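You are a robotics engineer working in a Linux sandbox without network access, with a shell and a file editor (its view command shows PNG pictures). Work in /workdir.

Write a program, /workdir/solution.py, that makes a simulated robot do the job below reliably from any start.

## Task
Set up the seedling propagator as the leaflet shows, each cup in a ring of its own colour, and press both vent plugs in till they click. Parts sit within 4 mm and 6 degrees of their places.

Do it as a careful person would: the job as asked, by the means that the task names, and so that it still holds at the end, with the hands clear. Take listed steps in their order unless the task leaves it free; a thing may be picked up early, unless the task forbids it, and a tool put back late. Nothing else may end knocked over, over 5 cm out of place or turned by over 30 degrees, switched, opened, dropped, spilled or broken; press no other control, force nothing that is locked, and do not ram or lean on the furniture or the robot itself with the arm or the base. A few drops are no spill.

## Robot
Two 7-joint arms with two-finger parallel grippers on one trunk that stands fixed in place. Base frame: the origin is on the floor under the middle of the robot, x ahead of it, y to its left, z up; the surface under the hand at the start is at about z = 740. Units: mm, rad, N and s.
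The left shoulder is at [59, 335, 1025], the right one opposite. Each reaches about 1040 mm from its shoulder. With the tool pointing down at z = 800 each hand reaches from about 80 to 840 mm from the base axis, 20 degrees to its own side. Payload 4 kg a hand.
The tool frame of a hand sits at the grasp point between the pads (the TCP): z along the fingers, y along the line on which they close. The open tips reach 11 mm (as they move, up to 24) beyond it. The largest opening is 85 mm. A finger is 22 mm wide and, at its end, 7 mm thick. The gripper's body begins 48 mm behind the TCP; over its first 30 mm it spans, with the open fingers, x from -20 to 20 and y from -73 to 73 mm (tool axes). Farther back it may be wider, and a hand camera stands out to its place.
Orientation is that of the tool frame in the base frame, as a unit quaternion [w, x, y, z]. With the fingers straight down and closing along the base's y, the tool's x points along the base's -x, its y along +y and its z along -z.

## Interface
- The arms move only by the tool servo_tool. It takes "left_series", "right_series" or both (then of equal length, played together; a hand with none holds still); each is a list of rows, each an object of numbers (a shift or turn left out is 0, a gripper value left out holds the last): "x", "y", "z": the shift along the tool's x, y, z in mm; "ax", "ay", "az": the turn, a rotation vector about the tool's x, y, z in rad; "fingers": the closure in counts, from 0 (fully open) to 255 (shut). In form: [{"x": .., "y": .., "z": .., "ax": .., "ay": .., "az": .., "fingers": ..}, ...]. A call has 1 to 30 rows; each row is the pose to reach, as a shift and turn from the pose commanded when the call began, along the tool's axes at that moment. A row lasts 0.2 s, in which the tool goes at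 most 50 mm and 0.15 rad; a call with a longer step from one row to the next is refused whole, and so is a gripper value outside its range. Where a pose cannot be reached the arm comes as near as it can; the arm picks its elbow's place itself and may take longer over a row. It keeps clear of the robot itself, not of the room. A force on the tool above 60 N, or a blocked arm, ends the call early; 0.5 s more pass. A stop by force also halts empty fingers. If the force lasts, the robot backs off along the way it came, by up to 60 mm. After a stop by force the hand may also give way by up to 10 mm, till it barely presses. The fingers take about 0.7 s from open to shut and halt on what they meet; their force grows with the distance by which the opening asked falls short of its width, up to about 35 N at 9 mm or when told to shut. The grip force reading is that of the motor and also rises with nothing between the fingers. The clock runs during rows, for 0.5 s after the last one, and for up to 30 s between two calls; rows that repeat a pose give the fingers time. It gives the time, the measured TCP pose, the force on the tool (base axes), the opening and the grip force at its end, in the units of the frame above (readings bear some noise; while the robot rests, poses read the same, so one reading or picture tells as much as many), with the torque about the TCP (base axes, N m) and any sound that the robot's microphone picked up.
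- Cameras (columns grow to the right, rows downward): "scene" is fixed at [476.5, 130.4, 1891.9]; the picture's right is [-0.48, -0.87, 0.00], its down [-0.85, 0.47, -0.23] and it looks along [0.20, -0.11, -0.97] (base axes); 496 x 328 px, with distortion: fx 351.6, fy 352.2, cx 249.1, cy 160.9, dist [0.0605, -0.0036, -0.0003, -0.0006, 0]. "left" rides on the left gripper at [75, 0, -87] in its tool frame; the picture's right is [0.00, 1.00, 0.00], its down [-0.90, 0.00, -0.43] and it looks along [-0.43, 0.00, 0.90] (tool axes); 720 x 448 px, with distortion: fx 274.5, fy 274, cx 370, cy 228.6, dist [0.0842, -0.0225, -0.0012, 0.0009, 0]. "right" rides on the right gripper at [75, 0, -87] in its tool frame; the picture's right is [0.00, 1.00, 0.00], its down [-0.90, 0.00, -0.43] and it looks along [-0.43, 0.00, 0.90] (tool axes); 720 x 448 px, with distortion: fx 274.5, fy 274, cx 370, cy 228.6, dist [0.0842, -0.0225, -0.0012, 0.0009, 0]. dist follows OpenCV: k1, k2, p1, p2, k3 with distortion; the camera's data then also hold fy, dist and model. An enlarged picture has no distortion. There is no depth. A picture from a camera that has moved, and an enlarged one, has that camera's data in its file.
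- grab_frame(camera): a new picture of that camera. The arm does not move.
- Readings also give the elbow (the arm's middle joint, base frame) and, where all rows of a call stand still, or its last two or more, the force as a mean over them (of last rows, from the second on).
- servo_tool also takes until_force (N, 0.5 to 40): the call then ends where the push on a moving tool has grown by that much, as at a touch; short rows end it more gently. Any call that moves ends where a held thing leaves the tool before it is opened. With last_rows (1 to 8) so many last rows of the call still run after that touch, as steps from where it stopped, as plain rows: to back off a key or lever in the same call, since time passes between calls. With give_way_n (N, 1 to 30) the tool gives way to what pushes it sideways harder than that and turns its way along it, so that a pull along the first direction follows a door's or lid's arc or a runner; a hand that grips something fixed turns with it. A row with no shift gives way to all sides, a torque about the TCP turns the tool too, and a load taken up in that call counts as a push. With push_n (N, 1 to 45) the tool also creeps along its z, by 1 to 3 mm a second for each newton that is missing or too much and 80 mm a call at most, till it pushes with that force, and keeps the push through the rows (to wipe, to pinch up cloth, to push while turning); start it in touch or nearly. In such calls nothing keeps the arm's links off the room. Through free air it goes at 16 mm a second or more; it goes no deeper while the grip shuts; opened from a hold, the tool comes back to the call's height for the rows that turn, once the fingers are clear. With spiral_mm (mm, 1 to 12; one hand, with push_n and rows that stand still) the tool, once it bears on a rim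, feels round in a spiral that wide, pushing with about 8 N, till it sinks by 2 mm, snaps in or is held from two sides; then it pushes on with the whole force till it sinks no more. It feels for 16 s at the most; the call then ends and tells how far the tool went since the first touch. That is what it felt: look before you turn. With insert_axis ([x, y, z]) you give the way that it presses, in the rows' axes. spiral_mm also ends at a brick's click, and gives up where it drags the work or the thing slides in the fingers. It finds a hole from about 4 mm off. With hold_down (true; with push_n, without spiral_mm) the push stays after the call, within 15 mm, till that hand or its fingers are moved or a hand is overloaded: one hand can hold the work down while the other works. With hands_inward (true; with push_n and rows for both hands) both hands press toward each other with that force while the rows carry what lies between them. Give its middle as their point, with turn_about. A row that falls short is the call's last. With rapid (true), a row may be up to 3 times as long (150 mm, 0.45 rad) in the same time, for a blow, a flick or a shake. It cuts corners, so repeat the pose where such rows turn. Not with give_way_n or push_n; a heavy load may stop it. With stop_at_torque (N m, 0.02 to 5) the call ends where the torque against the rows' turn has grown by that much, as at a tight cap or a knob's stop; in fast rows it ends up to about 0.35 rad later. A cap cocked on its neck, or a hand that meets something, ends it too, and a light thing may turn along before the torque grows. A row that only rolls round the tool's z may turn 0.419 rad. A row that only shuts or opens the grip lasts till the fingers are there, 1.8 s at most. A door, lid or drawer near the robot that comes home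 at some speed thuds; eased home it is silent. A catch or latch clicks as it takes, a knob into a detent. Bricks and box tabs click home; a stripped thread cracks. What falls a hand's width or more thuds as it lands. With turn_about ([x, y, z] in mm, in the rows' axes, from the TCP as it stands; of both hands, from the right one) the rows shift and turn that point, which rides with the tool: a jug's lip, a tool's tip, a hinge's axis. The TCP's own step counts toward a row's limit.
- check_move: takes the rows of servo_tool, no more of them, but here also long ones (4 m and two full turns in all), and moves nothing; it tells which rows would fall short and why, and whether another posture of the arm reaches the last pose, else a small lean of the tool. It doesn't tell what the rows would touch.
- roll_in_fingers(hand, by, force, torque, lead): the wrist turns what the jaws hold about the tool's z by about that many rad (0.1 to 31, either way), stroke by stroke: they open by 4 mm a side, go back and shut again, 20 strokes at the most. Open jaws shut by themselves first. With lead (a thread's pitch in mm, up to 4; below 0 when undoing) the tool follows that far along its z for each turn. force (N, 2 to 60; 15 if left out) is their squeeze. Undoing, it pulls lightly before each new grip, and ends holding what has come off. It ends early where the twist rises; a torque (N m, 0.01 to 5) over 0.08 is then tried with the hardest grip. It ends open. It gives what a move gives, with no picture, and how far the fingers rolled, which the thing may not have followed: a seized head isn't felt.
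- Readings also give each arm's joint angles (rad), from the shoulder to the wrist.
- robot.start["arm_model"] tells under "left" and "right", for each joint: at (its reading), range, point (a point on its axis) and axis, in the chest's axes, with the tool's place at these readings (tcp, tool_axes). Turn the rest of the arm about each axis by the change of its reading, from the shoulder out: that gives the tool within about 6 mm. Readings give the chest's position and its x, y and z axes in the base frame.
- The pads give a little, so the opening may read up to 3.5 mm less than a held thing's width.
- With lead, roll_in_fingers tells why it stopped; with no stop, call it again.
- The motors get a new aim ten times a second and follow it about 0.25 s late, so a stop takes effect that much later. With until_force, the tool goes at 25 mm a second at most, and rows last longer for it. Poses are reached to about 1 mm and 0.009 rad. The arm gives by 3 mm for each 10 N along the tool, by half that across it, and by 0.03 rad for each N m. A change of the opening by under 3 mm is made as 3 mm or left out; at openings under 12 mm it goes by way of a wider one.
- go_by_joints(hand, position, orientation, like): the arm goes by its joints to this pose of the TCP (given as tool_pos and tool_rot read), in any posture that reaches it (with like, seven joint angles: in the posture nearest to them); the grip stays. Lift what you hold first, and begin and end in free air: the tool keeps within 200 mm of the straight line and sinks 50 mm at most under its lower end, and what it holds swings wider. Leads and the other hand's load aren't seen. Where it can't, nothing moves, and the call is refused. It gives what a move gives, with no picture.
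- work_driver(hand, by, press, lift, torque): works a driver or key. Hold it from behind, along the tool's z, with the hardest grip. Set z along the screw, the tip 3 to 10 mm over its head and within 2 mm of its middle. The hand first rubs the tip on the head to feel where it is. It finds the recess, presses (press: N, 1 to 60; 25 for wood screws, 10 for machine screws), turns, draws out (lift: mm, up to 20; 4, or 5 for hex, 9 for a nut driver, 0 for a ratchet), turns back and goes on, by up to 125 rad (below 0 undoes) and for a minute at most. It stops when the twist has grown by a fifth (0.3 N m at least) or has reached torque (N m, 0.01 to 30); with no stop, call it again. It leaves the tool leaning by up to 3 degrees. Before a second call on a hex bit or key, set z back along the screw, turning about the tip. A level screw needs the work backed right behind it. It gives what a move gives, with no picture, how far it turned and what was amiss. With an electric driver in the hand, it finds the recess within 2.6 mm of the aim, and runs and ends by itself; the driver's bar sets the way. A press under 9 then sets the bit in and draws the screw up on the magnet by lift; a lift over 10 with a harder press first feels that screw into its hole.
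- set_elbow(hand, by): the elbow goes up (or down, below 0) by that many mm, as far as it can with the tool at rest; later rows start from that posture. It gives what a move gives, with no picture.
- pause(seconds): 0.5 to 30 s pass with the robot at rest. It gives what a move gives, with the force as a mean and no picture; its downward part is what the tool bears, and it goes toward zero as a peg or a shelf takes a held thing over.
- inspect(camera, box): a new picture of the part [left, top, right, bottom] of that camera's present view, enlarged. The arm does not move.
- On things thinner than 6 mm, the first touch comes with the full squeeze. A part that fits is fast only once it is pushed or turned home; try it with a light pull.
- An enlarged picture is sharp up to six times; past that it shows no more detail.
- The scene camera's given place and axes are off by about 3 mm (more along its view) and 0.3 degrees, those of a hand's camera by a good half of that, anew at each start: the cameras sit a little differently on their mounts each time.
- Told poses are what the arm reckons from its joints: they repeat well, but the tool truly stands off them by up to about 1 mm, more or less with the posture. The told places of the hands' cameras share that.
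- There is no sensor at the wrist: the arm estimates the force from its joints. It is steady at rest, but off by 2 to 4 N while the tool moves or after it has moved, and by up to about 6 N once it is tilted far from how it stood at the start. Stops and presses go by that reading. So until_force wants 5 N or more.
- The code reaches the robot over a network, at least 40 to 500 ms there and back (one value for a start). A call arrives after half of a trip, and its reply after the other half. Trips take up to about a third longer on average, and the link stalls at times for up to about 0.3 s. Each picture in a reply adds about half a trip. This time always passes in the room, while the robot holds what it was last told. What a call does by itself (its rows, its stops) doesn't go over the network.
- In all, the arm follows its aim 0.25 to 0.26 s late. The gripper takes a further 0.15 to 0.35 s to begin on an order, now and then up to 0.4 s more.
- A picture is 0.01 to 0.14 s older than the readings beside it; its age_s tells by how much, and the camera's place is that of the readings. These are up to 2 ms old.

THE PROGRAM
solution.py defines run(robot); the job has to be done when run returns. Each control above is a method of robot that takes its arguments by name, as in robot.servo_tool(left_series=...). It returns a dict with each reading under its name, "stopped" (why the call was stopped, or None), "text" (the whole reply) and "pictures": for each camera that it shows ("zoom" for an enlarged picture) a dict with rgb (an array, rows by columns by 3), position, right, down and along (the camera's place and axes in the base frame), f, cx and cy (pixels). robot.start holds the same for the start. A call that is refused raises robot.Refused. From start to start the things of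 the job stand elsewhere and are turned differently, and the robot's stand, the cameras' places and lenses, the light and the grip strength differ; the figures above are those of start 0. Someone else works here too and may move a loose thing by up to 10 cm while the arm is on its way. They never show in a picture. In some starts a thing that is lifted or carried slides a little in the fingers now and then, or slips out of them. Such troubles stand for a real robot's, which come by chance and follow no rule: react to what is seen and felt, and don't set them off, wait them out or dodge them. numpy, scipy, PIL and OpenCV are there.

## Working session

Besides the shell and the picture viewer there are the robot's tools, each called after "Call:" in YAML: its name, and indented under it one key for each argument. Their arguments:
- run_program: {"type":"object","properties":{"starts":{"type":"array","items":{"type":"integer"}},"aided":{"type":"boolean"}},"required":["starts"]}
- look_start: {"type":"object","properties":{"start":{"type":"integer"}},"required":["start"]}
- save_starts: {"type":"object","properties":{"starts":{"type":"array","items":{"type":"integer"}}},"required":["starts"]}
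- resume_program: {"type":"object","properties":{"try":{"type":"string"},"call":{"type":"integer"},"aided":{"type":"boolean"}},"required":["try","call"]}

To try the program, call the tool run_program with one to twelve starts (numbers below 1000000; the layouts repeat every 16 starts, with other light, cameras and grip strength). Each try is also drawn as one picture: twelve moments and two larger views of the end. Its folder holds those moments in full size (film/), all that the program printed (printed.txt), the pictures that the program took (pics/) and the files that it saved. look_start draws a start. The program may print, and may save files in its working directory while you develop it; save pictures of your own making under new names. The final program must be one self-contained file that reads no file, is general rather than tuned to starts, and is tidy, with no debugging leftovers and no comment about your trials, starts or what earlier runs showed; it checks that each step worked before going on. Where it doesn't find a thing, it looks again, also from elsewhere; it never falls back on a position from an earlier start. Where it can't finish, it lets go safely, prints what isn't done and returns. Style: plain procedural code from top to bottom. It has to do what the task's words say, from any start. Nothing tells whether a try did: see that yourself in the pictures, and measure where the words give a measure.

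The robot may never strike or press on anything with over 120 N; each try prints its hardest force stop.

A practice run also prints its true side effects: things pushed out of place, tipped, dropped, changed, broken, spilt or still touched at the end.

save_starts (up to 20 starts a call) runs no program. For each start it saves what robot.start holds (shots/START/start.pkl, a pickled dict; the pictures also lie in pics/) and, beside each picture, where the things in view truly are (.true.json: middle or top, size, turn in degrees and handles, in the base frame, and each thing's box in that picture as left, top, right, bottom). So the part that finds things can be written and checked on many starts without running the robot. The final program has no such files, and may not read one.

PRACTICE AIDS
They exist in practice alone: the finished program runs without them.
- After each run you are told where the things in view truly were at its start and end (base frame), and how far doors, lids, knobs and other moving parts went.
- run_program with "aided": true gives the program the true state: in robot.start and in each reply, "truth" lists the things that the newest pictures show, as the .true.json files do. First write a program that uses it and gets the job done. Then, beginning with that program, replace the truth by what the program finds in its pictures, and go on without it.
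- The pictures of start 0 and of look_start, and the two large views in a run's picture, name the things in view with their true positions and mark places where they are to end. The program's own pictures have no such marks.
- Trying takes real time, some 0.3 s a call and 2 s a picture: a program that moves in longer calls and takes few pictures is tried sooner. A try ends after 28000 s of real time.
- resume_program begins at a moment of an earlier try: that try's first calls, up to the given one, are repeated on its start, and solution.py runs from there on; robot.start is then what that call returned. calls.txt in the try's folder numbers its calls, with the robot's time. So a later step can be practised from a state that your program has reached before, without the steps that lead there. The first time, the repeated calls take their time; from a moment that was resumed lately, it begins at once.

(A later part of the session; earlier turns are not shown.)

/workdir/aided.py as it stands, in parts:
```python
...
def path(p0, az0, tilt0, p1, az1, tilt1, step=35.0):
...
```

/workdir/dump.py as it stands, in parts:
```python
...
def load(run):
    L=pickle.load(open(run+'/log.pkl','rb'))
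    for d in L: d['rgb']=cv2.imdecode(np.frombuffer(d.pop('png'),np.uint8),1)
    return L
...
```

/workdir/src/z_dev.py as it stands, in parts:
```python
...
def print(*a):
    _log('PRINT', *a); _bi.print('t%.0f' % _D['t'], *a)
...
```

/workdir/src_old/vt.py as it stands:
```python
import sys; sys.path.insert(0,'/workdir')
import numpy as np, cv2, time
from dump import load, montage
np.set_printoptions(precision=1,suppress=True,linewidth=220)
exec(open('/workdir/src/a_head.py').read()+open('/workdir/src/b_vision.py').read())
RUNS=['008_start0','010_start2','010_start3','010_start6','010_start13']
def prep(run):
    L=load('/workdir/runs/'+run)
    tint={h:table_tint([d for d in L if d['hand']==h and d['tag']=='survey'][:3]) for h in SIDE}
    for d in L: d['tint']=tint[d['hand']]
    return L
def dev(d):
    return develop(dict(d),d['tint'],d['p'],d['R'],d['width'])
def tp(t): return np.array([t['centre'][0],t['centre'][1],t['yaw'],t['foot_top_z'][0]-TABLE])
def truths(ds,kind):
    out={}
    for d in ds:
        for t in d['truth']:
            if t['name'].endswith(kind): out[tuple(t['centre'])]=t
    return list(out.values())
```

```bash
cd /workdir && cat src/f_job.py
```

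```text
# ---------------------------------------------------------------- the job

# Bringing a part in: how far above and short of its place it is looked at, from how high the hand feels its way down,
# how far over its seat it is let go, how much too high it is on a rim, and how far aside its seat is sought then.
LANDINGS = {
    'leg': dict(rise=50, back=52, feel=12, end=-1, rim=3.2, seek=1.8),
    'deck': dict(rise=30, back=60, feel=18, end=-1, rim=6.5, seek=2.5),
    'cup': dict(rise=95, back=55, feel=40, end=-0.5, rim=9.0, seek=4.0),
    'dome': dict(rise=90, back=0, feel=18, end=-1, rim=7.0, seek=2.2),
    'plug': dict(rise=30, back=40, feel=12, end=3, rim=6.0, seek=2.0),
}
HOLES = {'leg': 'socket', 'plug': 'vent'}
SEEK = [(0, 0), (-1, 0), (1, 0), (0, 1), (0, -1), (-1, 1), (1, -1), (-1, -1), (1, 1)]


def viewpoint(hand, station, kind):
    """From where a hand sees what it grips at a station."""
    view = shifted(station, 110, 30) if kind in ROUND else shifted(station, 125, 70)
    return shifted(view, back=max(np.linalg.norm(arm(hand, view)) - REACH, 0))


def holds(hand, grip):
    return max(grip['width'] - 3.6, grip['shut'] + 1.3) < opening(hand) < grip['width'] + 4


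def pick(thing, plan):
    """Finds a part where it was seen, and grips it."""
    hand, grip, kind = plan['hand'], plan['grip'], thing['kind']
    travel(hand, viewpoint(hand, plan['take'], kind))
    pic = look(hand)
    pose = locate(pic, kind, thing['pose'], 15)
    if pose is None or not shows([pic], kind, pose) or own_colour([pic], kind, pose) != thing['colour']:
        raise Mishap('the %s is not where it was' % kind)
    stray = not S['wary'] and stray_in(pic, pose)
    if stray:
        S['wary'] = True
        raise Mishap('a %s has been moved' % stray)
    turn = 0 if kind in ROUND else pose[2] - thing['pose'][2]
    take = grip_station(pose, plan['take'][3] + turn, plan['take'][4], grip)
    thing['pose'] = pose
    move(hand, shifted(take, 100), shifted(take, SHAPES[kind][-1][5] - grip['low'] + 8), width=grip['wide'])
    if feel_down(hand, take, 10, 8) > 3:
        raise Mishap('something is in the way at the ' + kind)
    pic = look(hand)
    match, seen = fit(pic, kind, pose)
    if match < CLEAR_MATCH or apart(seen, pose) > 4:
        raise Mishap('the %s is not between the fingers' % kind)
    fingers(hand, grip['shut'])
    if not holds(hand, grip):
        raise Mishap('the %s was not gripped' % kind)
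    p, R = tool(hand)
    S['load'] = dict(thing=thing, hand=hand, grip=grip, origin=stance(hand), middle=R.T @ (place(pose) - p), up=R[2],
                     yaw=pose[2] - stance(hand)[3], outline=(place(pose, underside(kind)) - p) @ R)
    move(hand, shifted(stance(hand), 25), step=13)


def load_pose():
    load = S['load']
    p, R = tool(load['hand'])
    x, y, z = p + R @ load['middle']
    return np.array([x, y, stance(load['hand'])[3] + load['yaw'], z - TABLE])


def check_load():
    load = S['load']
    if not holds(load['hand'], load['grip']):
        raise Mishap('the %s has slipped out' % load['thing']['kind'])


def measure_load(pic):
    """Measures how the part really sits in the fingers."""
    load = S['load']
    match, pose = fit(pic, load['thing']['kind'], load_pose(), 7.0)
    if match < CLEAR_MATCH:
        raise Mishap('the %s sits badly in the fingers' % load['thing']['kind'])
    p, R = tool(load['hand'])
    low = load['grip']['low']
    load.update(middle=R.T @ (place(pose, h=low) - p) - low * load['up'], yaw=pose[2] - stance(load['hand'])[3])


def load_station(goal, like):
    """The station, turned much like another, at which the part in the hand has a given pose."""
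    load = S['load']
    station = like.copy()
    if load['thing']['kind'] not in ROUND:
        station[3] += wrap(goal[2] - load['yaw'] - like[3], 180)
    station[:3] = place(goal) - axes(station) @ load['middle']
    return station


def hover(hand, station, kind):
    """Carries the part to near a station, where the camera sees both it and its place."""
    landing, points, solid = LANDINGS[kind], hand_outline(hand), blocks(S['load']['thing'])
    for rise in range(landing['rise'], 130, 8):
        near = shifted(station, rise, landing['back'])
        if clearance(sweep(near, shifted(station, rise), 20) + [near], points, solid) > 9:
            break
    travel(hand, near)
    check_load()


def find_carrier(pic, kind):
    """The exact pose of what a kind of part is set on."""
    carrier = the(STEPS[kind][0])
    pose = locate(pic, carrier['kind'], carrier['pose'], 110)
    if pose is None:
        raise Mishap('the %s is not where it was' % carrier['kind'])
    pose[2] = carrier['pose'][2] + wrap(pose[2] - carrier['pose'][2], 180)
    set_base(pose)
    return pose


def sight_base(plan, kind):
    """Measures the base and checks what is in it while the hand is still empty: a big part will hide it."""
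    hand = plan['hand']
    travel(hand, shifted(plan['put'], TABLE + 145 - plan['put'][2], 2 * plan['put'][4] - 15))
    pic = look(hand)
    pose = find_carrier(pic, kind)
    if missing([pic]):
        raise Mishap('a fitted part is gone')
    return pose


def aim(hand, kind, slot, like, sighted):
    """Brings the part in the hand near its slot and measures both; gives the station that seats it."""
    for _ in range(3):
        expected = slot_pose(kind, slot)
        hover(hand, load_station(expected, like), kind)
        pic = look(hand)
        measure_load(pic)
        carrier = find_carrier(pic, kind)
        goal = slot_pose(kind, slot, carrier)
        if apart(goal, expected) < 8:
            if sighted is not None and apart(sighted, goal) < 8:
                goal = slot_pose(kind, slot, sighted)
            if kind in HOLES:
                goal[:2] = fit(pic, HOLES[kind], np.r_[goal[:3], carrier[3]], 4.5)[1][:2]
            return load_station(goal, like)
    raise Mishap('the place for the %s does not keep still' % kind)


def touch_down(hand, station, landing):
    """Sets the part down at a station from a little above; gives how much too high it stays."""
    lift = station[2] + landing['feel'] - stance(hand)[2]
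    if lift > 3:
        move(hand, shifted(stance(hand), lift), step=10)
    settle(hand, shifted(station, landing['feel']))
    check_load()
    return feel_down(hand, shifted(station, landing['end']), 4, 5)


def lower(hand, station, kind):
    """Lowers the part onto its seat; where it lands too high, tries all round for the deepest spot."""
    landing = LANDINGS[kind]
    move(hand, shifted(station, stance(hand)[2] - station[2]))
    if feel_down(hand, shifted(station, landing['feel']), 10, 8) > 8:
        raise Mishap('something is in the way of the ' + kind)
    spots, heights = [station + np.r_[aside, 0, 0, 0] * landing['seek'] for aside in SEEK], []
    for spot in spots:
        heights.append(touch_down(hand, spot, landing))
        if heights[-1] < landing['rim'] or np.ptp(heights) > 4:
            break
    if heights[-1] > min(heights) + 1:
        touch_down(hand, spots[np.argmin(heights)], landing)


def let_go():
    load = S['load']
    load['thing']['pose'], S['load'] = load_pose(), None
    fingers(load['hand'], load['grip']['width'] + 8)
    move(load['hand'], shifted(stance(load['hand']), 70), step=20)


def seated(hand, station, kind, slot):
    """Looks at a part that has been let go; gives the picture and the part's pose."""
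    travel(hand, viewpoint(hand, station, kind))
    pic = look(hand)
    goal = slot_pose(kind, slot, find_carrier(pic, kind))
    pose = locate(pic, kind, goal, 12)
    if pose is None or not shows([pic], kind, pose) or apart(pose, goal) > 4.5:
        raise Mishap('the %s does not sit in its place' % kind)
    return pic, pose


def press(hand, like, pose):
    """Presses a plug with the shut fingertips, harder and harder till it clicks."""
    top = grip_station(pose, *like[3:], dict(width=0, low=19, behind=0))
    move(hand, shifted(top, 70), shifted(top, 30), width=0)
    move(hand, shifted(top, 6))
    feel_down(hand, shifted(top, -8), 3, 5)
    # A push straight down would shove the base away from the shoulder, as the arm gives.
    line = arm(hand, top) * (1, 1, 0)
    way = up(-1) - 0.33 * line / np.linalg.norm(line)
    way = tool(hand)[1].T @ way / np.linalg.norm(way)
    for force in (20, 27, 33, 39, 45):
        if 'snap' not in S['heard']:
            servo(hand, [dict(z=0.0)] * 10, push_n=force, insert_axis=way.tolist())
    servo(hand, [dict(zip('xyz', (-back * way).tolist())) for back in (10, 20, 32, 45, 55, 55)])


def install(kind):
    """Moves a part to its slot, or to a spot on its way there, and checks it."""
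    thing, slot = next_part(kind)
    goal = slot_pose(kind, slot)
    plan = plan_for(thing, goal)
    hand = plan['hand']
    make_room(hand)
    if plan['goal'] is not goal:
        pick(thing, plan)
        station = load_station(plan['goal'], plan['put'])
        travel(hand, shifted(station, 25))
        check_load()
        feel_down(hand, shifted(station, -1), 5, 5)
        let_go()
        return
    sighted = None if kind in ROUND else sight_base(plan, kind)
    pick(thing, plan)
    station = aim(hand, kind, slot, plan['put'], sighted)
    S['heard'] = ''
    lower(hand, station, kind)
    let_go()
    pic, pose = seated(hand, station, kind, slot)
    if kind == 'deck':
        S['rings'] = [colour_at([pic], pose, 25.3, 6, uv) for uv in RINGS]
    if kind == 'plug':
        for _ in range(2):
            if 'snap' not in S['heard']:
                press(hand, station, pose)
                pic, pose = seated(hand, station, kind, slot)
        if 'snap' not in S['heard']:
            raise Mishap('the plug did not click')
    thing.update(slot=slot, pose=slot_pose(kind, slot))
    S['wary'] = False


def withdraw():
    """After a mishap: puts back what is held, lets go and lifts the hands clear."""
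    load = S['load']
    if load and holds(load['hand'], load['grip']):
        try:
            travel(load['hand'], shifted(load['origin'], 40))
        except (Mishap, S['robot'].Refused) as why:
            print('Setting the part down where it is:', why)
        feel_down(load['hand'], shifted(stance(load['hand']), load['origin'][2] - stance(load['hand'])[2]), 10, 5)
        let_go()
    S['load'] = None
    for hand in SIDE:
        if stance(hand)[2] < TABLE + 240:
            fingers(hand, min(opening(hand) + 8, 85))
            move(hand, shifted(stance(hand), min(TABLE + 240 - stance(hand)[2], 110)), step=20)


def run(robot):
    S.update(robot=robot, now=robot.start, things=[], tint={}, load=None, heard='', wary=False)
    surveys, failures, known = 0, 0, False
    for hand in SIDE:
        unfold(hand)
    for _ in range(50):
        try:
            if not known:
                surveys += 1
                withdraw()
                survey(surveys - 1)
                known = True
            kind = next((kind for kind in STEPS if open_slots(kind)), None)
            if kind is None or failures > 5:
                break
            install(kind)
            failures = 0
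        except (Mishap, robot.Refused) as why:
            print('Looking again, as', why)
            failures, known = failures + 1, False
            if failures > 7:
                break
    try:
        withdraw()
        for hand in SIDE:
            park(hand)
    except (Mishap, robot.Refused) as why:
        print('The hands were not parked, as', why)
    undone = ['%d %s(s) not fitted' % (len(places) - sum(thing['slot'] is not None for thing in things(kind)), kind)
              for kind, (_, places, _) in STEPS.items() if sum(thing['slot'] is not None for thing in things(kind)) < len(places)]
    print('Not done: ' + ', '.join(undone) if undone else 'The propagator is set up.')
```

```bash
cd /workdir && cat src/t20.py src/t21.py src/t22.py src/x_drop.py src/x_kick.py src/t14.py src/m.py src/st.py; ls runs | tail -50; ls
```

```text
exec(open('/workdir/src/vt.py').read())
import pickle,collections
from multiprocessing import Pool
def focus_error(pics):
    scales = np.arange(0.97, 1.03, 0.001)
    discord = 50 * abs(scales - 1)
    for thing in things(*ROUND):
        places = []
        for pic in pics:
            match, pose = fit(pic, thing['kind'], thing['pose'], 9.0)
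            ray = place(pose, h=EDGES[thing['kind']][:, 4].mean()) - pic['position']
            rays = ray + np.outer(scales - 1, pic['along']) * (ray @ pic['along'])
            if match > 0.3: places.append(pic['position'] + rays * ray[2] / rays[:, 2:])
        if places: discord += np.linalg.norm(places - np.mean(places, 0), axis=-1).sum(0)
    return scales[discord.argmin()]
B0=EDGES['base'].copy()
def work(run):
    L=load(run)
    for h in SIDE:
        t=table_tint([d for d in L[:6] if d['hand']==h])
        for d in L:
            if d['hand']==h: d['tint']=t
    pics=[dev(d) for d in L[:6]]; 
    S['things']=[dict(kind=k,pose=np.r_[tp(t)[:2]+2,0,0]) for k in ROUND for t in truths(L[:6],k if k!='cup' else 'seedling cup')]
    F={h:focus_error([p for p in pics if p['hand']==h]) for h in SIDE}; out=[]; rng=np.random.default_rng(0)
    for i,d in enumerate(L):
        tag=d['tag'].replace('/look','')
        if tag.split()[0] not in('aim','seated','sight_base') or tag.split()[1] in('cup',) or tag=='aim plug' or not truths([d],'base'): continue
        if i%2 and tag.split()[1] in('plug',): continue
        pic=dev(d); t=tp(truths([d],'base')[0]); t[3]=0; st=t+np.r_[rng.uniform(-2,2,2),rng.uniform(-.5,.5),0]; row=[]
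        if tag=='aim deck':
            q=tp(truths([d],'cup deck')[0]); m=np.ones_like(pic['free'])
            cv2.fillConvexPoly(m,cv2.convexHull(pixels(pic,place(q,frame(113,78),3)).round().astype(np.int32)),0); pic['free']=pic['free']*m
        for f,c in ((1,1),(F[d['hand']],1),(1,0.3),(F[d['hand']],0.3),(F[d['hand']],0.12)):
            EDGES['base']=B0*np.r_[np.ones(6),c,c,c]; p=dict(pic,f=pic['f']*f,fy=pic['fy']*f)
            m,q=fit(p,'base',st,6.0); e=q-t; row.append((m,e[:2]@unit(d['az'])[:2],e[:2]@unit(d['az']+90)[:2],e[2]))
        out.append((tag,run[5:],i,row))
    return out,F
if __name__=='__main__':
    T=pickle.load(open('lens.pkl','rb')); runs=[r for r in T if r[-2:] not in('65','66','75')]; res=Pool(2).map(work,runs); R=sum([r[0] for r in res],[])
    pickle.dump((R,dict(zip(runs,[r[1] for r in res]))),open('basefit.pkl','wb'))
    np.set_printoptions(precision=2)
    for tag in sorted({r[0] for r in R}):
        A=np.array([r[3] for r in R if r[0]==tag]); print(tag,len(A))
        for v in range(A.shape[1]): print('   V%d match min %.2f med %.2f'%(v,A[:,v,0].min(),np.median(A[:,v,0])),'mean',A[:,v,1:].mean(0),'sd',A[:,v,1:].std(0),'max',abs(A[:,v,1:]).max(0))
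    print(' '.join('%s:%.1f/%.1f'%(r[-2:],100*(f[1]['left']-1),100*(f[1]['right']-1)) for r,f in zip(runs,res)))
exec(open('/workdir/src/vt.py').read())
def survey_pics(run,i):
    L=load(glob.glob('/workdir/runs/'+run.replace('_','_start'))[0])[i:i+6]
    for h in SIDE:
        t=table_tint([d for d in L if d['hand']==h])
        for d in L:
            if d['hand']==h: d['tint']=t
    return [dev(d) for d in L]
if __name__=='__main__':
    rows=[]
    for run,i in (('020_58',25),('020_52',26),('020_55',24),('020_51',25)):
        pics=survey_pics(run,i)
        for p in pics:
            a,b,l=(log_colours(p)-np.r_[p['tint'],0].astype(np.float32)).transpose(2,0,1)
            p['warm']=ramp(a,0.08,0.2)
        xs,ys=np.arange(850,480,-1.25),np.arange(520,-560,-1.25)
        pv=lambda c,h: plan_view(pics,c,h,xs,ys)[0]
        rows.append(np.hstack([np.dstack([pv('grey',20),pv('plant',28),pv('warm',20)]),np.dstack([pv('metal',8)]*3)]))
    cv2.imwrite('pics/m0.png',(np.vstack(rows)*255).astype(np.uint8))
exec(open('/workdir/src/t21.py').read().split("if __name__")[0])
from multiprocessing import Pool
def work(a):
    pics=survey_pics(*a); out=[]
    T={}
    for t in truths(pics,'leg')+truths(pics,'seedling cup'): T[t['name'],tuple(int(v/12) for v in t['centre'])]=t
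    T=[t for t in T.values() if t['centre'][2]>740]
    S['things']=[dict(kind='table',pose=find(pics,'table',yaws=range(-130,-49,2))[0][1])]
    for k in ('cup','leg'):
        U=find(pics,k,most=14); F=find(pics,'fallen '+k,yaws=range(0,360,15),most=14)
        ts=[t for t in T if t['name'].endswith(k) and t['foot_top_z'][0]<743]
        for t in ts:
            u=max([s for s,p in U if apart(p,t['centre'])<30],default=0); f=max([(s,apart(p,t['centre'])) for s,p in F if apart(p,t['centre'])<30],default=(0,0))
            out.append((k,'lying' if t['tilt']>5 else 'up',u,f[0],f[1],a,t['name'][0]))
        for nm,M in (('U',U),('F',F)):
            x=[(s,p) for s,p in M if all(apart(p,t['centre'])>30 for t in T if t['name'].endswith(k)) and on_table(place(p))]
            if x and x[0][0]>0.3: out.append((k,'false'+nm,x[0][0],0,0,a,str(x[0][1][:2])))
    return out
if __name__=='__main__':
    A=[('020_51',25),('020_51',31),('020_52',26),('020_53',26),('020_55',24),('020_57',23),('020_58',25),('020_58',31),('016_38',49),('016_40',49),('016_42',16),('022_76',41),('022_79',20),('022_67',22)]+[('022_%d'%s,0) for s in (63,64,65,66,68,73,75,76)]
    R=sum(Pool(2).map(work,A),[])
    for k in ('cup','leg'):
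        for c in ('lying','up'):
            X=[r for r in R if r[:2]==(k,c)]; X.sort(key=lambda r:(r[3]-r[2])*(1 if c=='lying' else -1))
            print(k,c,len(X),'U min/med/max',np.percentile([100*r[2] for r in X],(0,50,100)),'F',np.percentile([100*r[3] for r in X],(0,50,100)),'dist',np.percentile([r[4] for r in X],(50,90)))
            for r in X[:5]: print('     U %.2f F %.2f d %.0f'%r[2:5],r[5],r[6])
        print([(r[1][-1],round(r[2],2),r[5][0],r[6]) for r in R if r[0]==k and r[1].startswith('false')])

def _run(robot):
    S.update(robot=robot, now=robot.start, things=[], tint={}, load=None, heard='', wary=True)
    for hand in SIDE: unfold(hand)
    survey(0)
    S['rings'] = 'white red yellow white yellow red'.split()
    todo = things('leg')[:3] + things('cup')[:5] + things('plug')
    for thing in todo:
        try:
            kind = thing['kind']; goal = slot_pose(kind, 0); goal[3] = max(goal[3], 9)
            plan = plans(kind, thing['pose'], goal, GRIPS[kind], blocks(thing))[0]; hand = plan['hand']; _D['kind'] = kind
            make_room(hand); pick(thing, plan)
            a = stance(hand); d = (goal[:2] - a[:2]); d = d / np.linalg.norm(d)
            top = shifted(a, 80); move(hand, top)
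            p, R = tool(hand); S['load'] = None
            rows = [dict(zip('xyz', (R.T @ np.r_[d * s, 0]).tolist()), fingers=0) for s in (2, 15, 35, 55, 75, 75)]
            servo(hand, rows); move(hand, shifted(stance(hand), 40))
            S['now'] = robot.pause(seconds=3)
            S['things'] = [t for t in S['things'] if t is not thing]
        except (Mishap, robot.Refused, IndexError) as why:
            print('skip', why); S['load'] = None; withdraw()
    global take_stock
    seen = {}
    def take_stock(pics):
        for d in _LOG[-6:]:
            for t in d['truth']: seen[t['name'], tuple(t['centre'])] = t
    survey(0); seen.clear(); survey(1)
    odd = [t for t in seen.values() if t['tilt'] > 5 and t['name'] != 'leaflet']
    print([(t['name'][:1] + t['name'][-3:], [int(v) for v in t['centre']], t['tilt']) for t in odd])
    for t in odd:
        if t['centre'][2] < 700: continue
        pose = np.r_[t['centre'][:2], 0, 0]
        hand = 'left' if pose[1] > 0 else 'right'
        for az, tilt in ((0, 45), (-50 * SIDE[hand], 30), (-60 * SIDE[hand], -20)):
            st = shifted(grip_station(pose, az, tilt, dict(width=45, low=12, behind=0)), 115, 30)
            if np.linalg.norm(arm(hand, st)) > REACH: continue
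            try:
                make_room(hand); travel(hand, st); _D['kind'] = 'close %d %d' % tuple(t['centre'][:2]); look(hand)
            except (Mishap, robot.Refused) as why: print('noview', why)

def _cups():
    b = [t for t in _D['truth'] if t['name'] == 'cup deck']
    if not b: return {}
    return {(t['name'][:1], t['centre'][0] > b[0]['centre'][0]): (t['yaw'], t['centre'][2]) for t in _D['truth'] if 'seedling' in t['name']}
def _note(tag, before):
    now = _cups(); d = [abs(wrap(now[k][0] - before[k][0])) for k in now if k in before]
    b = _true('base', the('base')['pose'])
    _log('EXP', tag, 'kick', max(d, default=-1), 'n', len(d), 'maxz', max([v[1] for v in now.values()], default=0), 'base', b and b[0])
_lower = lower
def lower(hand, station, kind):
    if kind == 'dome':
        move(hand, shifted(station, stance(hand)[2] - station[2])); move(hand, shifted(station, 18))
        b0 = _true('base', the('base')['pose'])[0]; st = station
        offs = [(0, 0), (3, 0), (0, 2), (-3, 0), (0, 0), (2, 0), (0, 3), (-2, 0), (0, -3), (0, -2)]
        for i in range(40):
            b = _true('base', the('base')['pose'])[0]
            if apart(b, b0) > 1.5 or abs(wrap(b[2] - b0[2], 180)) > 0.5: st = station + np.r_[b[:2] - b0[:2], 0, wrap(b[2] - b0[2], 180), 0]
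            off = offs[i % 10]; step = (4, 1.5)[i // 10 % 2]; before = _cups(); spot = st + np.r_[off, 0, 0, 0]
            settle(hand, shifted(spot, 16)); check_load()
            short = _feel_down(hand, shifted(spot, -1), step, 5); t = _true('dome', load_pose())
            f = S['now'][hand + '_ft_force']; lp = load_pose()[:2] - slot_pose('dome', 0)[:2]
            move(hand, shifted(stance(hand), spot[2] + 16 - stance(hand)[2]), step=10)
            _note('dome off %s step %s short %.0f true %s own %s' % (off, step, short, t[0][:2] - b[:2], lp), before)
        station = st
    if kind == 'plug':
        move(hand, shifted(station, stance(hand)[2] - station[2])); move(hand, shifted(station, 12))
        grip = S['load']['grip']; load = S['load']
        for i in range(12):
            end = (3, 0.5, -1)[i % 3]; off = circle(1.0, 4)[i % 4] * (i > 5); before = _cups()
            settle(hand, shifted(station + np.r_[off, 0, 0, 0], 12)); short = _feel_down(hand, shifted(station + np.r_[off, 0, 0, 0], end), 4, 5)
            t0 = _true('plug', load_pose()); fingers(hand, 34); S['now'] = S['robot'].pause(seconds=0.5); t1 = _true('plug', load_pose())
            _note('plug end %s off %s short %.1f moved %s z %s tilt %s' % (end, off, short, t1[0][:2] - t0[0][:2], t1[0][3], t1[1]), before)
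            if apart(t0[0], t1[0]) > 5: raise _Stop('plug gone')
            move(hand, station); fingers(hand, 0); move(hand, shifted(station, 12), step=10)
    _lower(hand, station, kind)
_press = press
def press(hand, like, pose):
    before = _cups(); _press(hand, like, pose); _note('press first q%s' % S['now'][hand + '_joint angles'][5], before)
    heard = S['heard']
    if 'snap' in heard:
        for i in range(5):
            top = grip_station(pose, *like[3:], dict(width=0, low=16, behind=0)); before = _cups()
            move(hand, shifted(top, 6)); _feel_down(hand, shifted(top, -8), 3, 5)
            line = arm(hand, top) * (1, 1, 0); way = up(-1) - 0.33 * line / np.linalg.norm(line); way = tool(hand)[1].T @ way / np.linalg.norm(way)
            st = servo(hand, [dict(z=0.0)] * 10, push_n=30, insert_axis=way.tolist()); q = S['now'][hand + '_joint angles'][5]
            servo(hand, [dict(zip('xyz', (-back * way).tolist())) for back in (10, 20, 20)]); _note('press again q%s %s' % (q, (st or '')[-70:-40]), before)
        move(hand, shifted(stance(hand), 35))
import re,glob,collections,sys
T=collections.defaultdict(lambda:[0,0])
for f in sorted(glob.glob('runs/%s*/log.txt'%sys.argv[1])):
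    for l in open(f):
        if not l.startswith('EXP'): continue
        k=float(re.search(r'kick (\S+)',l)[1])
        if l.startswith('EXP dome'):
            m=re.match(r'EXP dome off \((.*?)\) step (\S+) short (\S+)',l); key=('dome',m[2],'rim' if float(m[3])>6 else 'in', 'centred' if m[1]=='0, 0' else 'off')
        elif l.startswith('EXP plug'): key=('plug',l.split()[3])
        else: key=tuple(l.split()[1:3])
        T[key][0]+=1; T[key][1]+=k>3
        if k>3 or (key[0]=='plug' and float(re.search(r'tilt (\S+)',l)[1])>3): print(f[5:16],l.strip()[:170])
for k in sorted(T): print(k,T[k])
import sys; sys.path.insert(0,'/workdir')
from dump import *; import glob
ims=[];lab=[]
for a in sys.argv[1:]:
    r,ii=a.split(':'); L=load(glob.glob('/workdir/runs/'+r.replace('_','_start'))[0])
    for i in ii.split(','): ims.append(L[int(i)]['rgb']); lab.append('%s %s %s'%(r,i,L[int(i)]['tag']))
n=len(ims); cols=2 if n<=6 else 3 if n<=12 else 4
montage(ims,lab,cols,'/workdir/pics/m0.png',{2:1,3:0.7,4:0.5}[cols])
import re,sys,glob,collections,numpy as np
np.set_printoptions(precision=1,suppress=True,linewidth=200)
D=collections.defaultdict(list); diff=collections.defaultdict(list)
for f in sorted(g for a in sys.argv[1:] for g in glob.glob('/workdir/runs/%s*/log.txt'%a)):
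    pics=[]; cur=None
    for l in open(f):
        m=re.match(r'  #\d+ pic (\d+) (\S+)',l)
        if m: cur=dict(tag=m[2].split('/')[0],fits={},i=m[1]); 
        if m and pics and cur['tag']=='pick' and pics[-1]['tag']=='pick' and int(pics[-1]['i'])==int(m[1])-1: cur['tag']='at'
        if m: pics.append(cur)
        m=re.match(r'    fit (\w+) ([\d.]+) \[(.*?)\] ?(?:err \[(.*?)\])?',l)
        if m and (m[1] not in cur['fits'] or float(m[2])>cur['fits'][m[1]][0]): cur['fits'][m[1]]=(float(m[2]),np.array(m[4].split(),float) if m[4] else None)
    sight=None
    for p in pics:
        ks=list(p['fits'])
        for k in ks: D[p['tag'],'+'.join(ks),k].append((p['fits'][k][0],f.split('/')[-2][4:].replace('start','')+'#'+p['i']))
        e={k:v[1] for k,v in p['fits'].items() if v[1] is not None}
        if p['tag']=='sight_base': sight=e.get('base')
        if p['tag']=='aim' and len(e)>1:
            for k in ks[1:]: 
                if k in e and ks[0] in e: diff[ks[0],k].append((e[ks[0]]-e[k])[:3])
            if ks[0] in('deck','dome') and sight is not None: diff[ks[0],'sighted'].append((e[ks[0]]-sight)[:3])
for k in sorted(D):
    v=sorted(D[k]); print(k,len(v),'min %.2f (%s) 2nd %.2f med %.2f'%(*v[0],v[min(1,len(v)-1)][0],v[len(v)//2][0]))
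for k,v in diff.items():
    v=np.array(v); print(k,len(v),'mean',v.mean(0),'sd',v.std(0),'max',np.abs(v).max(0))
013_start25
013_start26
013_start27
013_start28
013_start30
013_start31
014_start22
014_start29
015_start32
015_start33
015_start34
015_start35
015_start36
015_start37
015_start39
015_start45
016_start38
016_start40
016_start41
016_start42
016_start43
016_start44
016_start45
016_start46
016_start47
016_start48
016_start49
016_start50
017_start47
018_start47
019_start48
020_start51
020_start52
020_start53
020_start55
020_start57
020_start58
021_start60
021_start61
022_start63
022_start64
022_start65
022_start66
022_start67
022_start68
022_start73
022_start75
022_start76
022_start79
023_start63
__pycache__
aided.py
basefit.pkl
build.sh
devlib.py
dump.py
final.py
layouts.py
lens.pkl
log.txt
meas.py
mont.py
pics
plantest.py
runs
shots
show.py
solution.py
src
src_bak_014
src_bak_021
src_old
start0
worlds.pkl
```

View /workdir/start0/pics/000_scene.png

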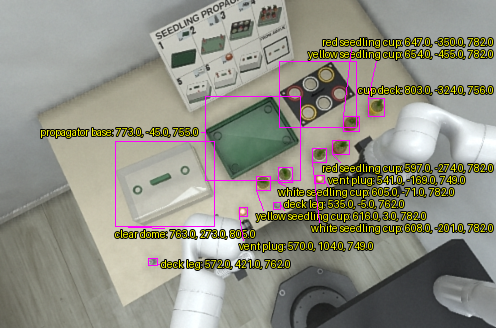

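```bash
cd /workdir && for f in runs/0{09,10,11,12,13,14,15,16,22}_*/log.txt; do if grep -q "slipped\|left the tool\|leaves the tool\|has left" $f 2>/dev/null; then echo "== $f"; grep -n "SLID\|^PRINT" $f | cut -c1-200 | head -6; fi; done 2>/dev/null | head -120; cat src/vt.py; cat dump.py | head -40
```

```text
== runs/014_start29/log.txt
65:SLID deck leg 100.9 tool frame [-65.9  16.8  81.7] world [  10.1  -17.9 -104.3] tilt 0 at [680.0, 258.0, 763.0]
67:PRINT Looking again, as the left hand did not get through: stopped in row 4 (left hand): the held thing left the tool; the commanded pose is now the measured one
194:SLID cup deck 259.4 tool frame [-2.9 -0.4  2.4] world [-0.7  0.4 -3.7] tilt 0 at [764.0, 52.0, 821.0]
383:SLID red seedling cup 469.3 tool frame [-3.1 -0.3  3.5] world [-0.3  0.2 -4.7] tilt 1 at [738.0, -49.0, 881.0]
560:PRINT The propagator is set up.
561:PRINT calls 327 elbow-wall 94 cpu 74
== runs/015_start39/log.txt
230:PRINT Looking again, as the deck is not between the fingers
507:SLID clear dome 610.7 tool frame [-115.4   -9.9   81.2] world [ -14.3   -1.7 -140.7] tilt 0 at [735.0, 264.0, 805.0]
509:PRINT Looking again, as the right hand did not get through: stopped in row 5 (right hand): the held thing left the tool; the commanded pose is now the measured one
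658:PRINT The propagator is set up.
659:PRINT calls 400 elbow-wall 130 cpu 101
== runs/016_start38/log.txt
172:SLID cup deck 197.8 tool frame [-1.   0.   2.6] world [ 0.9 -0.  -2.6] tilt 0 at [713.0, -144.0, 821.0]
354:SLID red seedling cup 374.2 tool frame [-52.5 118.4 113.9] world [  50.3 -109.4 -123.5] tilt 77 at [784.0, -469.0, 764.0]
356:PRINT Looking again, as the right hand did not get through: stopped in row 7 (right hand): the held thing left the tool; the commanded pose is now the measured one
377:PRINT Looking again, as no fitting cup was found
396:PRINT Looking again, as no fitting cup was found
414:PRINT Looking again, as no fitting cup was found
== runs/016_start40/log.txt
366:SLID red seedling cup 444.4 tool frame [-101.1  131.    81.2] world [   6.5 -136.7 -123.4] tilt 78 at [702.0, -451.0, 764.0]
368:PRINT Looking again, as the right hand did not get through: stopped in row 8 (right hand): the held thing left the tool; the commanded pose is now the measured one
387:PRINT Looking again, as no fitting cup was found
403:PRINT Looking again, as no fitting cup was found
419:PRINT Looking again, as no fitting cup was found
435:PRINT Looking again, as no fitting cup was found
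== runs/016_start42/log.txt
99:SLID deck leg 125.9 tool frame [-35.8  24.9 103. ] world [  33.1  -20.5 -104.9] tilt 0 at [647.0, 240.0, 762.0]
101:PRINT Looking again, as the left hand did not get through: stopped in row 9 (left hand): the held thing left the tool; the commanded pose is now the measured one
124:PRINT Looking again, as the leg is not where it was
147:PRINT Looking again, as a leg has been moved
207:PRINT Looking again, as the leg was not gripped
230:PRINT Looking again, as the leg is not where it was
== runs/022_start66/log.txt
66:SLID deck leg 103.1 tool frame [-4.3  0.2  3.4] world [-0.6  0.1 -5.5] tilt 0 at [794.0, -70.0, 812.0]
450:SLID clear dome 472.7 tool frame [ 2.1  0.8 -1.9] world [ 0.6 -0.8  2.8] tilt 2 at [774.0, 0.0, 835.0]
567:SLID clear dome 592.6 tool frame [-2.4  0.4  3.4] world [-0.  -0.4 -4.2] tilt 2 at [757.0, 1.0, 837.0]
643:SLID vent plug 658.2 tool frame [-87.6 207.8 127.5] world [ -46.  -202.1 -155.3] tilt 0 at [569.0, -21.0, 749.0]
645:PRINT Looking again, as the left hand did not get through: stopped in row 7 (left hand): the held thing left the tool; the commanded pose is now the measured one
686:PRINT calls 441 elbow-wall 138 cpu 72
== runs/022_start76/log.txt
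231:SLID red seedling cup 246.8 tool frame [-2.  -0.5  3.1] world [ 0.3  0.3 -3.7] tilt 0 at [813.0, -79.0, 828.0]
287:PRINT Looking again, as the cup is not between the fingers
317:SLID white seedling cup 355.9 tool frame [-56.2  41.7  65.9] world [  2.8 -42.7 -86. ] tilt 54 at [682.0, -200.0, 799.0]
319:PRINT Looking again, as the right hand did not get through: stopped in row 22 (right hand): the held thing left the tool; the commanded pose is now the measured one
345:PRINT Looking again, as something is in the way at the cup
371:PRINT Looking again, as something is in the way at the cup
== runs/022_start79/log.txt
129:SLID deck leg 165.3 tool frame [ 14.4  81.1 171. ] world [ 135.6  -13.6 -132. ] tilt 0 at [711.0, 55.0, 766.0]
131:PRINT Looking again, as the right hand did not get through: stopped in row 7 (right hand): the held thing left the tool; the commanded pose is now the measured one
158:PRINT Looking again, as something is in the way at the leg
184:PRINT Looking again, as something is in the way at the leg
210:PRINT Looking again, as something is in the way at the leg
213:PRINT Looking again, as there is no free way for the left hand
import sys; sys.path.insert(0,'/workdir')
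import numpy as np, cv2, time, glob
from dump import load, montage
np.set_printoptions(precision=1,suppress=True,linewidth=220)
exec(''.join(open(f).read() for f in sorted(glob.glob('/workdir/src/[a-f]_*.py'))))
RUNS=['008_start0','010_start2','010_start3','010_start6','010_start13']
def prep(run):
    L=load('/workdir/runs/'+run)
    tint={h:table_tint([d for d in L if d['hand']==h and 'survey' in d['tag']][:3]) for h in SIDE}
    for d in L: d['tint']=tint[d['hand']]
    return L
def dev(d):
    return develop(dict(d),d['p'],d['R'],d['width'],d['tint'])
def tp(t): return np.array([t['centre'][0],t['centre'][1],t['yaw'],t['foot_top_z'][0]-TABLE])
def truths(ds,kind):
    out={}
    for d in ds:
        for t in d['truth'] or []:
            if t['name'].endswith(kind): out[tuple(t['centre'])]=t
    return list(out.values())
import pickle,sys,cv2,numpy as np
def load(run):
    L=pickle.load(open(run+'/log.pkl','rb'))
    for d in L: d['rgb']=cv2.imdecode(np.frombuffer(d.pop('png'),np.uint8),1)
    return L
def montage(ims,labels,cols,out,scale=1.0):
    ims=[cv2.resize(i,None,fx=scale,fy=scale,interpolation=cv2.INTER_AREA) if scale!=1 else i for i in ims]
    H=max(i.shape[0] for i in ims); W=max(i.shape[1] for i in ims)
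    rows=(len(ims)+cols-1)//cols
    m=np.zeros((rows*H,cols*W,3),np.uint8)
    for k,i in enumerate(ims):
        r,c=divmod(k,cols); m[r*H:r*H+i.shape[0],c*W:c*W+i.shape[1]]=i[...,::-1]
        cv2.putText(m,labels[k],(c*W+3,r*H+14),0,0.5,(255,0,255),1)
    cv2.imwrite(out,m)
if __name__=='__main__':
    import glob
    L=load(glob.glob('runs/'+sys.argv[1]+'*')[0])
    if len(sys.argv)==2: print([(i,d['tag']) for i,d in enumerate(L)])
    else:
        idx=[]
        for a in sys.argv[2:]:
            if ':' in a: x,y=a.split(':'); idx+=list(range(len(L)))[int(x or 0):int(y) if y else None]
            else: idx.append(int(a))
        n=len(idx); cols=2 if n<=4 else 3 if n<=12 else 4
        montage([L[i]['rgb'] for i in idx],['%d %s'%(i,L[i]['tag']) for i in idx],cols,'pics/m0.png',{2:1,3:0.7,4:0.5}[cols])
```

```bash
cd /workdir && ls runs/022_start76; for r in 022_start76 022_start79 022_start67 016_start42 022_start66 014_start29 015_start39; do echo "== $r"; grep "^PRINT\|^PLAN" runs/$r/log.txt | cut -c1-170 | tail -n 22 | grep -v "^PLAN" | tail -n 8; done; python3 - <<'E'
import sys; sys.path.insert(0,'/workdir')
from dump import load
for r,idx in (('022_start76',range(41,53)),('022_start79',range(20,28)),('016_start42',range(16,23)),('022_start67',range(20,29))):
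    L=load('runs/'+r); seen=set()
    for i in idx:
        if i<len(L):
            for t in L[i]['truth']:
                if (t['tilt']>3 and t['name']!='leaflet'):
                    k=(t['name'],tuple(t['centre']))
                    if k not in seen: seen.add(k); print(r,i,t['name'],t['centre'],t['tilt'],t['foot_top_z'])
    print([ (t['name'],t['centre'],t['yaw']) for t in L[idx[2]]['truth'] if 'base' in t['name']])
E
```

```text
calls.txt
film
film.png
log.pkl
log.txt
pics
printed.txt
solution.py
== 022_start76
PRINT Looking again, as the cup is not between the fingers
PRINT Looking again, as the right hand did not get through: stopped in row 22 (right hand): the held thing left the tool; the commanded pose is now the measured one
PRINT Looking again, as something is in the way at the cup
PRINT Looking again, as something is in the way at the cup
PRINT Looking again, as something is in the way at the cup
PRINT Looking again, as something is in the way at the cup
PRINT Not done: 3 cup(s) not fitted, 1 dome(s) not fitted, 2 plug(s) not fitted
PRINT calls 282 elbow-wall 226 cpu 145 white seedling cup TILT 77 at [660.0, 11.0, 763.0]
== 022_start79
PRINT Looking again, as something is in the way at the leg
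PRINT Looking again, as something is in the way at the leg
PRINT Looking again, as there is no free way for the left hand
PRINT Looking again, as there is no free way for the left hand
PRINT Looking again, as there is no free way for the left hand
PRINT Looking again, as there is no free way for the left hand
PRINT Not done: 1 leg(s) not fitted, 1 deck(s) not fitted, 6 cup(s) not fitted, 1 dome(s) not fitted, 2 plug(s) not fitted
PRINT calls 144 elbow-wall 312 cpu 92
== 022_start67
PRINT Looking again, as the leg does not sit in its place
PRINT Looking again, as something is in the way at the leg
PRINT Looking again, as something is in the way at the leg
PRINT Looking again, as something is in the way at the leg
PRINT Looking again, as something is in the way at the leg
PRINT Looking again, as something is in the way at the leg
PRINT Not done: 1 leg(s) not fitted, 1 deck(s) not fitted, 6 cup(s) not fitted, 1 dome(s) not fitted, 2 plug(s) not fitted
PRINT calls 205 elbow-wall 268 cpu 153
== 016_start42
PRINT Looking again, as the leg was not gripped
PRINT Looking again, as the leg is not where it was
PRINT Looking again, as the leg is not between the fingers
PRINT Looking again, as the leg is not where it was
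PRINT Looking again, as the leg was not gripped
PRINT Looking again, as the leg is not between the fingers
PRINT Not done: 1 leg(s) not fitted, 1 deck(s) not fitted, 6 cup(s) not fitted, 1 dome(s) not fitted, 2 plug(s) not fitted
PRINT calls 253 elbow-wall 214 cpu 196 deck leg TILT 97 at [686.0, 269.0, 749.0]
== 022_start66
PRINT Looking again, as the left hand did not get through: stopped in row 7 (left hand): the held thing left the tool; the commanded pose is now the measured one
PRINT calls 441 elbow-wall 138 cpu 72
== 014_start29
PRINT Looking again, as the left hand did not get through: stopped in row 4 (left hand): the held thing left the tool; the commanded pose is now the measured one
PRINT The propagator is set up.
PRINT calls 327 elbow-wall 94 cpu 74
== 015_start39
PRINT Looking again, as the deck is not between the fingers
PRINT Looking again, as the right hand did not get through: stopped in row 5 (right hand): the held thing left the tool; the commanded pose is now the measured one
PRINT The propagator is set up.
PRINT calls 400 elbow-wall 130 cpu 101
022_start76 49 white seedling cup [642.0, 15.0, 764.0] 77 [730.0, 798.0]
[('propagator base', [773.0, -145.0, 755.0], -90.0)]
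022_start79 20 deck leg [697.0, 230.0, 9.0] 97 [-8.0, 25.0]
[('propagator base', [773.0, -45.0, 755.0], -90.0)]
016_start42 16 deck leg [686.0, 269.0, 749.0] 97 [731.0, 766.0]
[('propagator base', [774.0, 55.0, 755.0], -90.0)]
[]
```

```bash
cd /workdir && for f in runs/0{13,14,15,16}_*/log.txt; do grep "FELT4.*dome true" $f | cut -c10-100 | awk -v f=${f:5:11} '{printf "%s %s\n", (NR==1?f:"           "), $0}' | head -4; done | head -70; grep -h "EXP plug end -1" runs/022*/log.txt | cut -c1-110 | awk '{print $0}' | head -30; python3 src/st.py 015 016 022 | tail -9
```

```text
014_start22  short 1.1 miss [ 0.7 -0.1] dome true off [1. 0.] yaw 0 z 18 tilt 0
014_start29  short 0.4 miss [0.9 0.4] dome true off [1. 1.] yaw 0 z 18 tilt 0
015_start32  short 0.7 miss [-0.9  0.1] dome true off [0. 0.] yaw 0 z 18 tilt 0
015_start33  short 0.8 miss [-0.6 -0.4] dome true off [ 0. -1.] yaw 0 z 18 tilt 0
015_start34  short 3.0 miss [-0.1 -0.7] dome true off [ 1. -1.] yaw 0 z 18 tilt 0
015_start35  short 0.9 miss [ 0.5 -0.4] dome true off [ 1. -1.] yaw 0 z 18 tilt 0
015_start36  short 0.8 miss [ 0.  -0.4] dome true off [1. 0.] yaw -1 z 18 tilt 0
015_start37  short 1.5 miss [-0.3 -0.5] dome true off [0. 0.] yaw 0 z 18 tilt 0
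015_start39  short 11.9 miss [0.4 0.3] dome true off [2. 1.] yaw 0 z 28 tilt 1
             short 1.4 miss [ 0.6 -0.1] dome true off [0. 1.] yaw 1 z 18 tilt 0
016_start41  short 1.4 miss [1.  0.2] dome true off [2. 0.] yaw 0 z 18 tilt 0
016_start43  short 12.4 miss [-0.2 -0.4] dome true off [-1.  3.] yaw 1 z 29 tilt 0
             short 13.2 miss [ 0.2 -0. ] dome true off [-3.  3.] yaw 0 z 30 tilt 0
             short 13.1 miss [0.3 0.4] dome true off [2. 4.] yaw 1 z 30 tilt 0
             short 12.1 miss [ 0.5 -0.5] dome true off [0. 5.] yaw 1 z 28 tilt 0
016_start44  short 12.2 miss [0.8 0. ] dome true off [3. 0.] yaw 1 z 28 tilt 1
             short 1.1 miss [ 0.4 -0.5] dome true off [ 0. -1.] yaw 0 z 18 tilt 0
016_start45  short 1.8 miss [ 0.2 -0.8] dome true off [ 2. -1.] yaw 0 z 18 tilt 0
016_start46  short 1.4 miss [ 0.1 -0.3] dome true off [-1. -1.] yaw 0 z 18 tilt 0
016_start47  short 12.3 miss [-0.7 -0.1] dome true off [1. 1.] yaw 0 z 28 tilt 1
             short 0.6 miss [-0.1 -0.5] dome true off [-1.  1.] yaw 0 z 18 tilt 0
016_start48  short 11.7 miss [ 0.4 -0.2] dome true off [2. 0.] yaw 0 z 27 tilt 1
             short 1.4 miss [-0.1  0.6] dome true off [-1.  1.] yaw 0 z 18 tilt 0
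016_start49  short 1.2 miss [-0.3 -0.6] dome true off [0. 0.] yaw 0 z 18 tilt 0
016_start50  short 0.8 miss [-0.1  0.3] dome true off [0. 1.] yaw 1 z 18 tilt 0
EXP plug end -1 off [-0.  0.] short 1.0 moved [0. 0.] z 125.0 tilt 0 kick 0.0 n 6 maxz 791.0 base [772. -45. -
EXP plug end -1 off [0. 0.] short 1.1 moved [0. 0.] z 125.0 tilt 0 kick 1.0 n 6 maxz 791.0 base [772. -44. -90
EXP plug end -1 off [1. 0.] short 1.4 moved [0. 0.] z 125.0 tilt 0 kick 0.0 n 6 maxz 791.0 base [772. -44. -90
EXP plug end -1 off [-0. -1.] short 2.3 moved [0. 0.] z 125.0 tilt 0 kick 0.0 n 6 maxz 791.0 base [772. -44. -
EXP plug end -1 off [-0.  0.] short 0.6 moved [0. 0.] z 125.0 tilt 0 kick 0.0 n 6 maxz 791.0 base [771. -44. -
EXP plug end -1 off [0. 0.] short 1.3 moved [-1.  0.] z 125.0 tilt 0 kick 0.0 n 6 maxz 791.0 base [771. -44. -
EXP plug end -1 off [1. 0.] short 0.5 moved [0. 0.] z 125.0 tilt 0 kick 0.0 n 6 maxz 791.0 base [771. -44. -90
EXP plug end -1 off [-0. -1.] short 2.8 moved [0. 0.] z 125.0 tilt 0 kick 0.0 n 6 maxz 791.0 base [771. -44. -
EXP plug end -1 off [-0.  0.] short 1.6 moved [0. 0.] z 125.0 tilt 0 kick 0.0 n 6 maxz 791.0 base [771. -44. -
EXP plug end -1 off [0. 0.] short 1.6 moved [0. 0.] z 125.0 tilt 0 kick 0.0 n 6 maxz 791.0 base [771. -44. -90
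EXP plug end -1 off [1. 0.] short 1.1 moved [0. 0.] z 125.0 tilt 0 kick 0.0 n 6 maxz 791.0 base [771. -45. -90
EXP plug end -1 off [-0. -1.] short 1.7 moved [0. 0.] z 125.0 tilt 0 kick 0.0 n 6 maxz 791.0 base [771. -45. -
EXP plug end -1 off [-0.  0.] short 1.6 moved [0. 0.] z 125.0 tilt 0 kick 0.0 n 6 maxz 791.0 base [771. -45. -
EXP plug end -1 off [0. 0.] short 0.9 moved [0. 0.] z 125.0 tilt 0 kick 0.0 n 6 maxz 791.0 base [771. -45. -90
EXP plug end -1 off [-0.  0.] short 1.3 moved [0. 0.] z 125.0 tilt 0 kick 0.0 n 6 maxz 791.0 base [823. -96. -
EXP plug end -1 off [0. 0.] short 0.5 moved [-1.  0.] z 125.0 tilt 0 kick 0.0 n 6 maxz 791.0 base [823. -96. -
EXP plug end -1 off [1. 0.] short 1.3 moved [0. 0.] z 125.0 tilt 0 kick 0.0 n 6 maxz 791.0 base [823. -96. -90
EXP plug end -1 off [-0. -1.] short 0.9 moved [-1.  0.] z 125.0 tilt 0 kick 0.0 n 6 maxz 791.0 base [823. -96.
EXP plug end -1 off [-0.  0.] short 0.7 moved [0. 0.] z 125.0 tilt 0 kick 0.0 n 6 maxz 791.0 base [822. -96. -
EXP plug end -1 off [0. 0.] short 0.6 moved [0. 0.] z 125.0 tilt 0 kick 0.0 n 6 maxz 791.0 base [822. -96. -90
EXP plug end -1 off [1. 0.] short 1.3 moved [0. 0.] z 125.0 tilt 0 kick 0.0 n 6 maxz 791.0 base [823. -96. -89
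EXP plug end -1 off [-0. -1.] short 0.8 moved [0. 0.] z 125.0 tilt 0 kick 0.0 n 6 maxz 791.0 base [823. -96. -
EXP plug end -1 off [-0.  0.] short 0.6 moved [0. 0.] z 125.0 tilt 0 kick 0.0 n 6 maxz 791.0 base [822.   7. -
EXP plug end -1 off [0. 0.] short 0.2 moved [0. 0.] z 125.0 tilt 0 kick 0.0 n 6 maxz 791.0 base [823.   7. -90
EXP plug end -1 off [1. 0.] short 0.8 moved [-1.  0.] z 125.0 tilt 0 kick 0.0 n 6 maxz 791.0 base [823.   6. -
EXP plug end -1 off [-0. -1.] short 0.5 moved [0. 0.] z 125.0 tilt 0 kick 0.0 n 6 maxz 791.0 base [823.   6. -
EXP plug end -1 off [-0.  0.] short 0.8 moved [0. 0.] z 125.0 tilt 0 kick 0.0 n 6 maxz 791.0 base [822.   7. -
EXP plug end -1 off [0. 0.] short 0.9 moved [0. 0.] z 125.0 tilt 0 kick 0.0 n 6 maxz 791.0 base [822.   7. -90
EXP plug end -1 off [1. 0.] short 1.0 moved [0. 0.] z 125.0 tilt 0 kick 0.0 n 6 maxz 791.0 base [822.   7. -90
EXP plug end -1 off [-0. -1.] short 1.5 moved [0. 0.] z 125.0 tilt 0 kick 0.0 n 6 maxz 791.0 base [822.   7. -
('leg', 'base') 119 mean [-0.4  0.1 -0.1] sd [1.2 1.2 0.3] max [4.1 5.  1.8]
('deck', 'base') 32 mean [ 1.6 -0.1  0. ] sd [2.5 2.4 0.3] max [6.2 5.6 0.8]
('deck', 'sighted') 32 mean [0.2 0.2 0. ] sd [1.4 1.  0.3] max [4.1 2.5 0.9]
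('cup', 'deck') 157 mean [ 0.  -0.1 -0.1] sd [0.6 0.6 0.3] max [2.1 2.4 0.8]
('dome', 'base') 23 mean [-0.5 -0.3 -0.1] sd [1.1 0.8 0.3] max [3.  2.8 0.8]
('dome', 'sighted') 23 mean [-0.4 -0.2 -0.1] sd [1.  0.6 0.3] max [2.4 1.9 0.9]
('plug', 'dome') 42 mean [-0.2 -0.1 -0. ] sd [0.8 0.5 0.3] max [4.1 1.2 0.7]
('plug', 'vent') 42 mean [-0.2 -0.1  0. ] sd [0.8 0.5 0. ] max [3.2 1.3 0. ]
('leg', 'socket') 86 mean [-0.1 -0.1  0. ] sd [0.9 0.5 0. ] max [2.2 1.4 0. ]
```

```bash
cd /workdir && ls shots | head -30; python3 - <<'E'
import cv2,glob,numpy as np
ims=[cv2.resize(cv2.imread(glob.glob('shots/%d/pics/*scene.png'%s)[0]),None,fx=0.6,fy=0.6,interpolation=cv2.INTER_AREA) for s in range(16)]
cv2.imwrite('pics/m0.png',np.vstack([np.hstack(ims[i:i+4]) for i in range(0,16,4)]))
E
grep -h "elbow-wall" runs/0{13,14,15,16,21,22}*/printed.txt | sed 's/.*elbow-wall \([0-9-]*\).*/\1/' | sort -n | tr '\n' ' '
```

```text
0
1
10
11
12
13
14
15
2
3
4
5
6
7
8
9
94 101 119 124 130 135 138 142 148 150 154 158 166 173 173 190 196 200 204 204 207 212 212 212 214 220 226 230 234 243 268 312 1000000000 1000000000 1000000000 1000000000 1000000000 1000000000 1000000000 1000000000 1000000000 1000000000 1000000000 
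```

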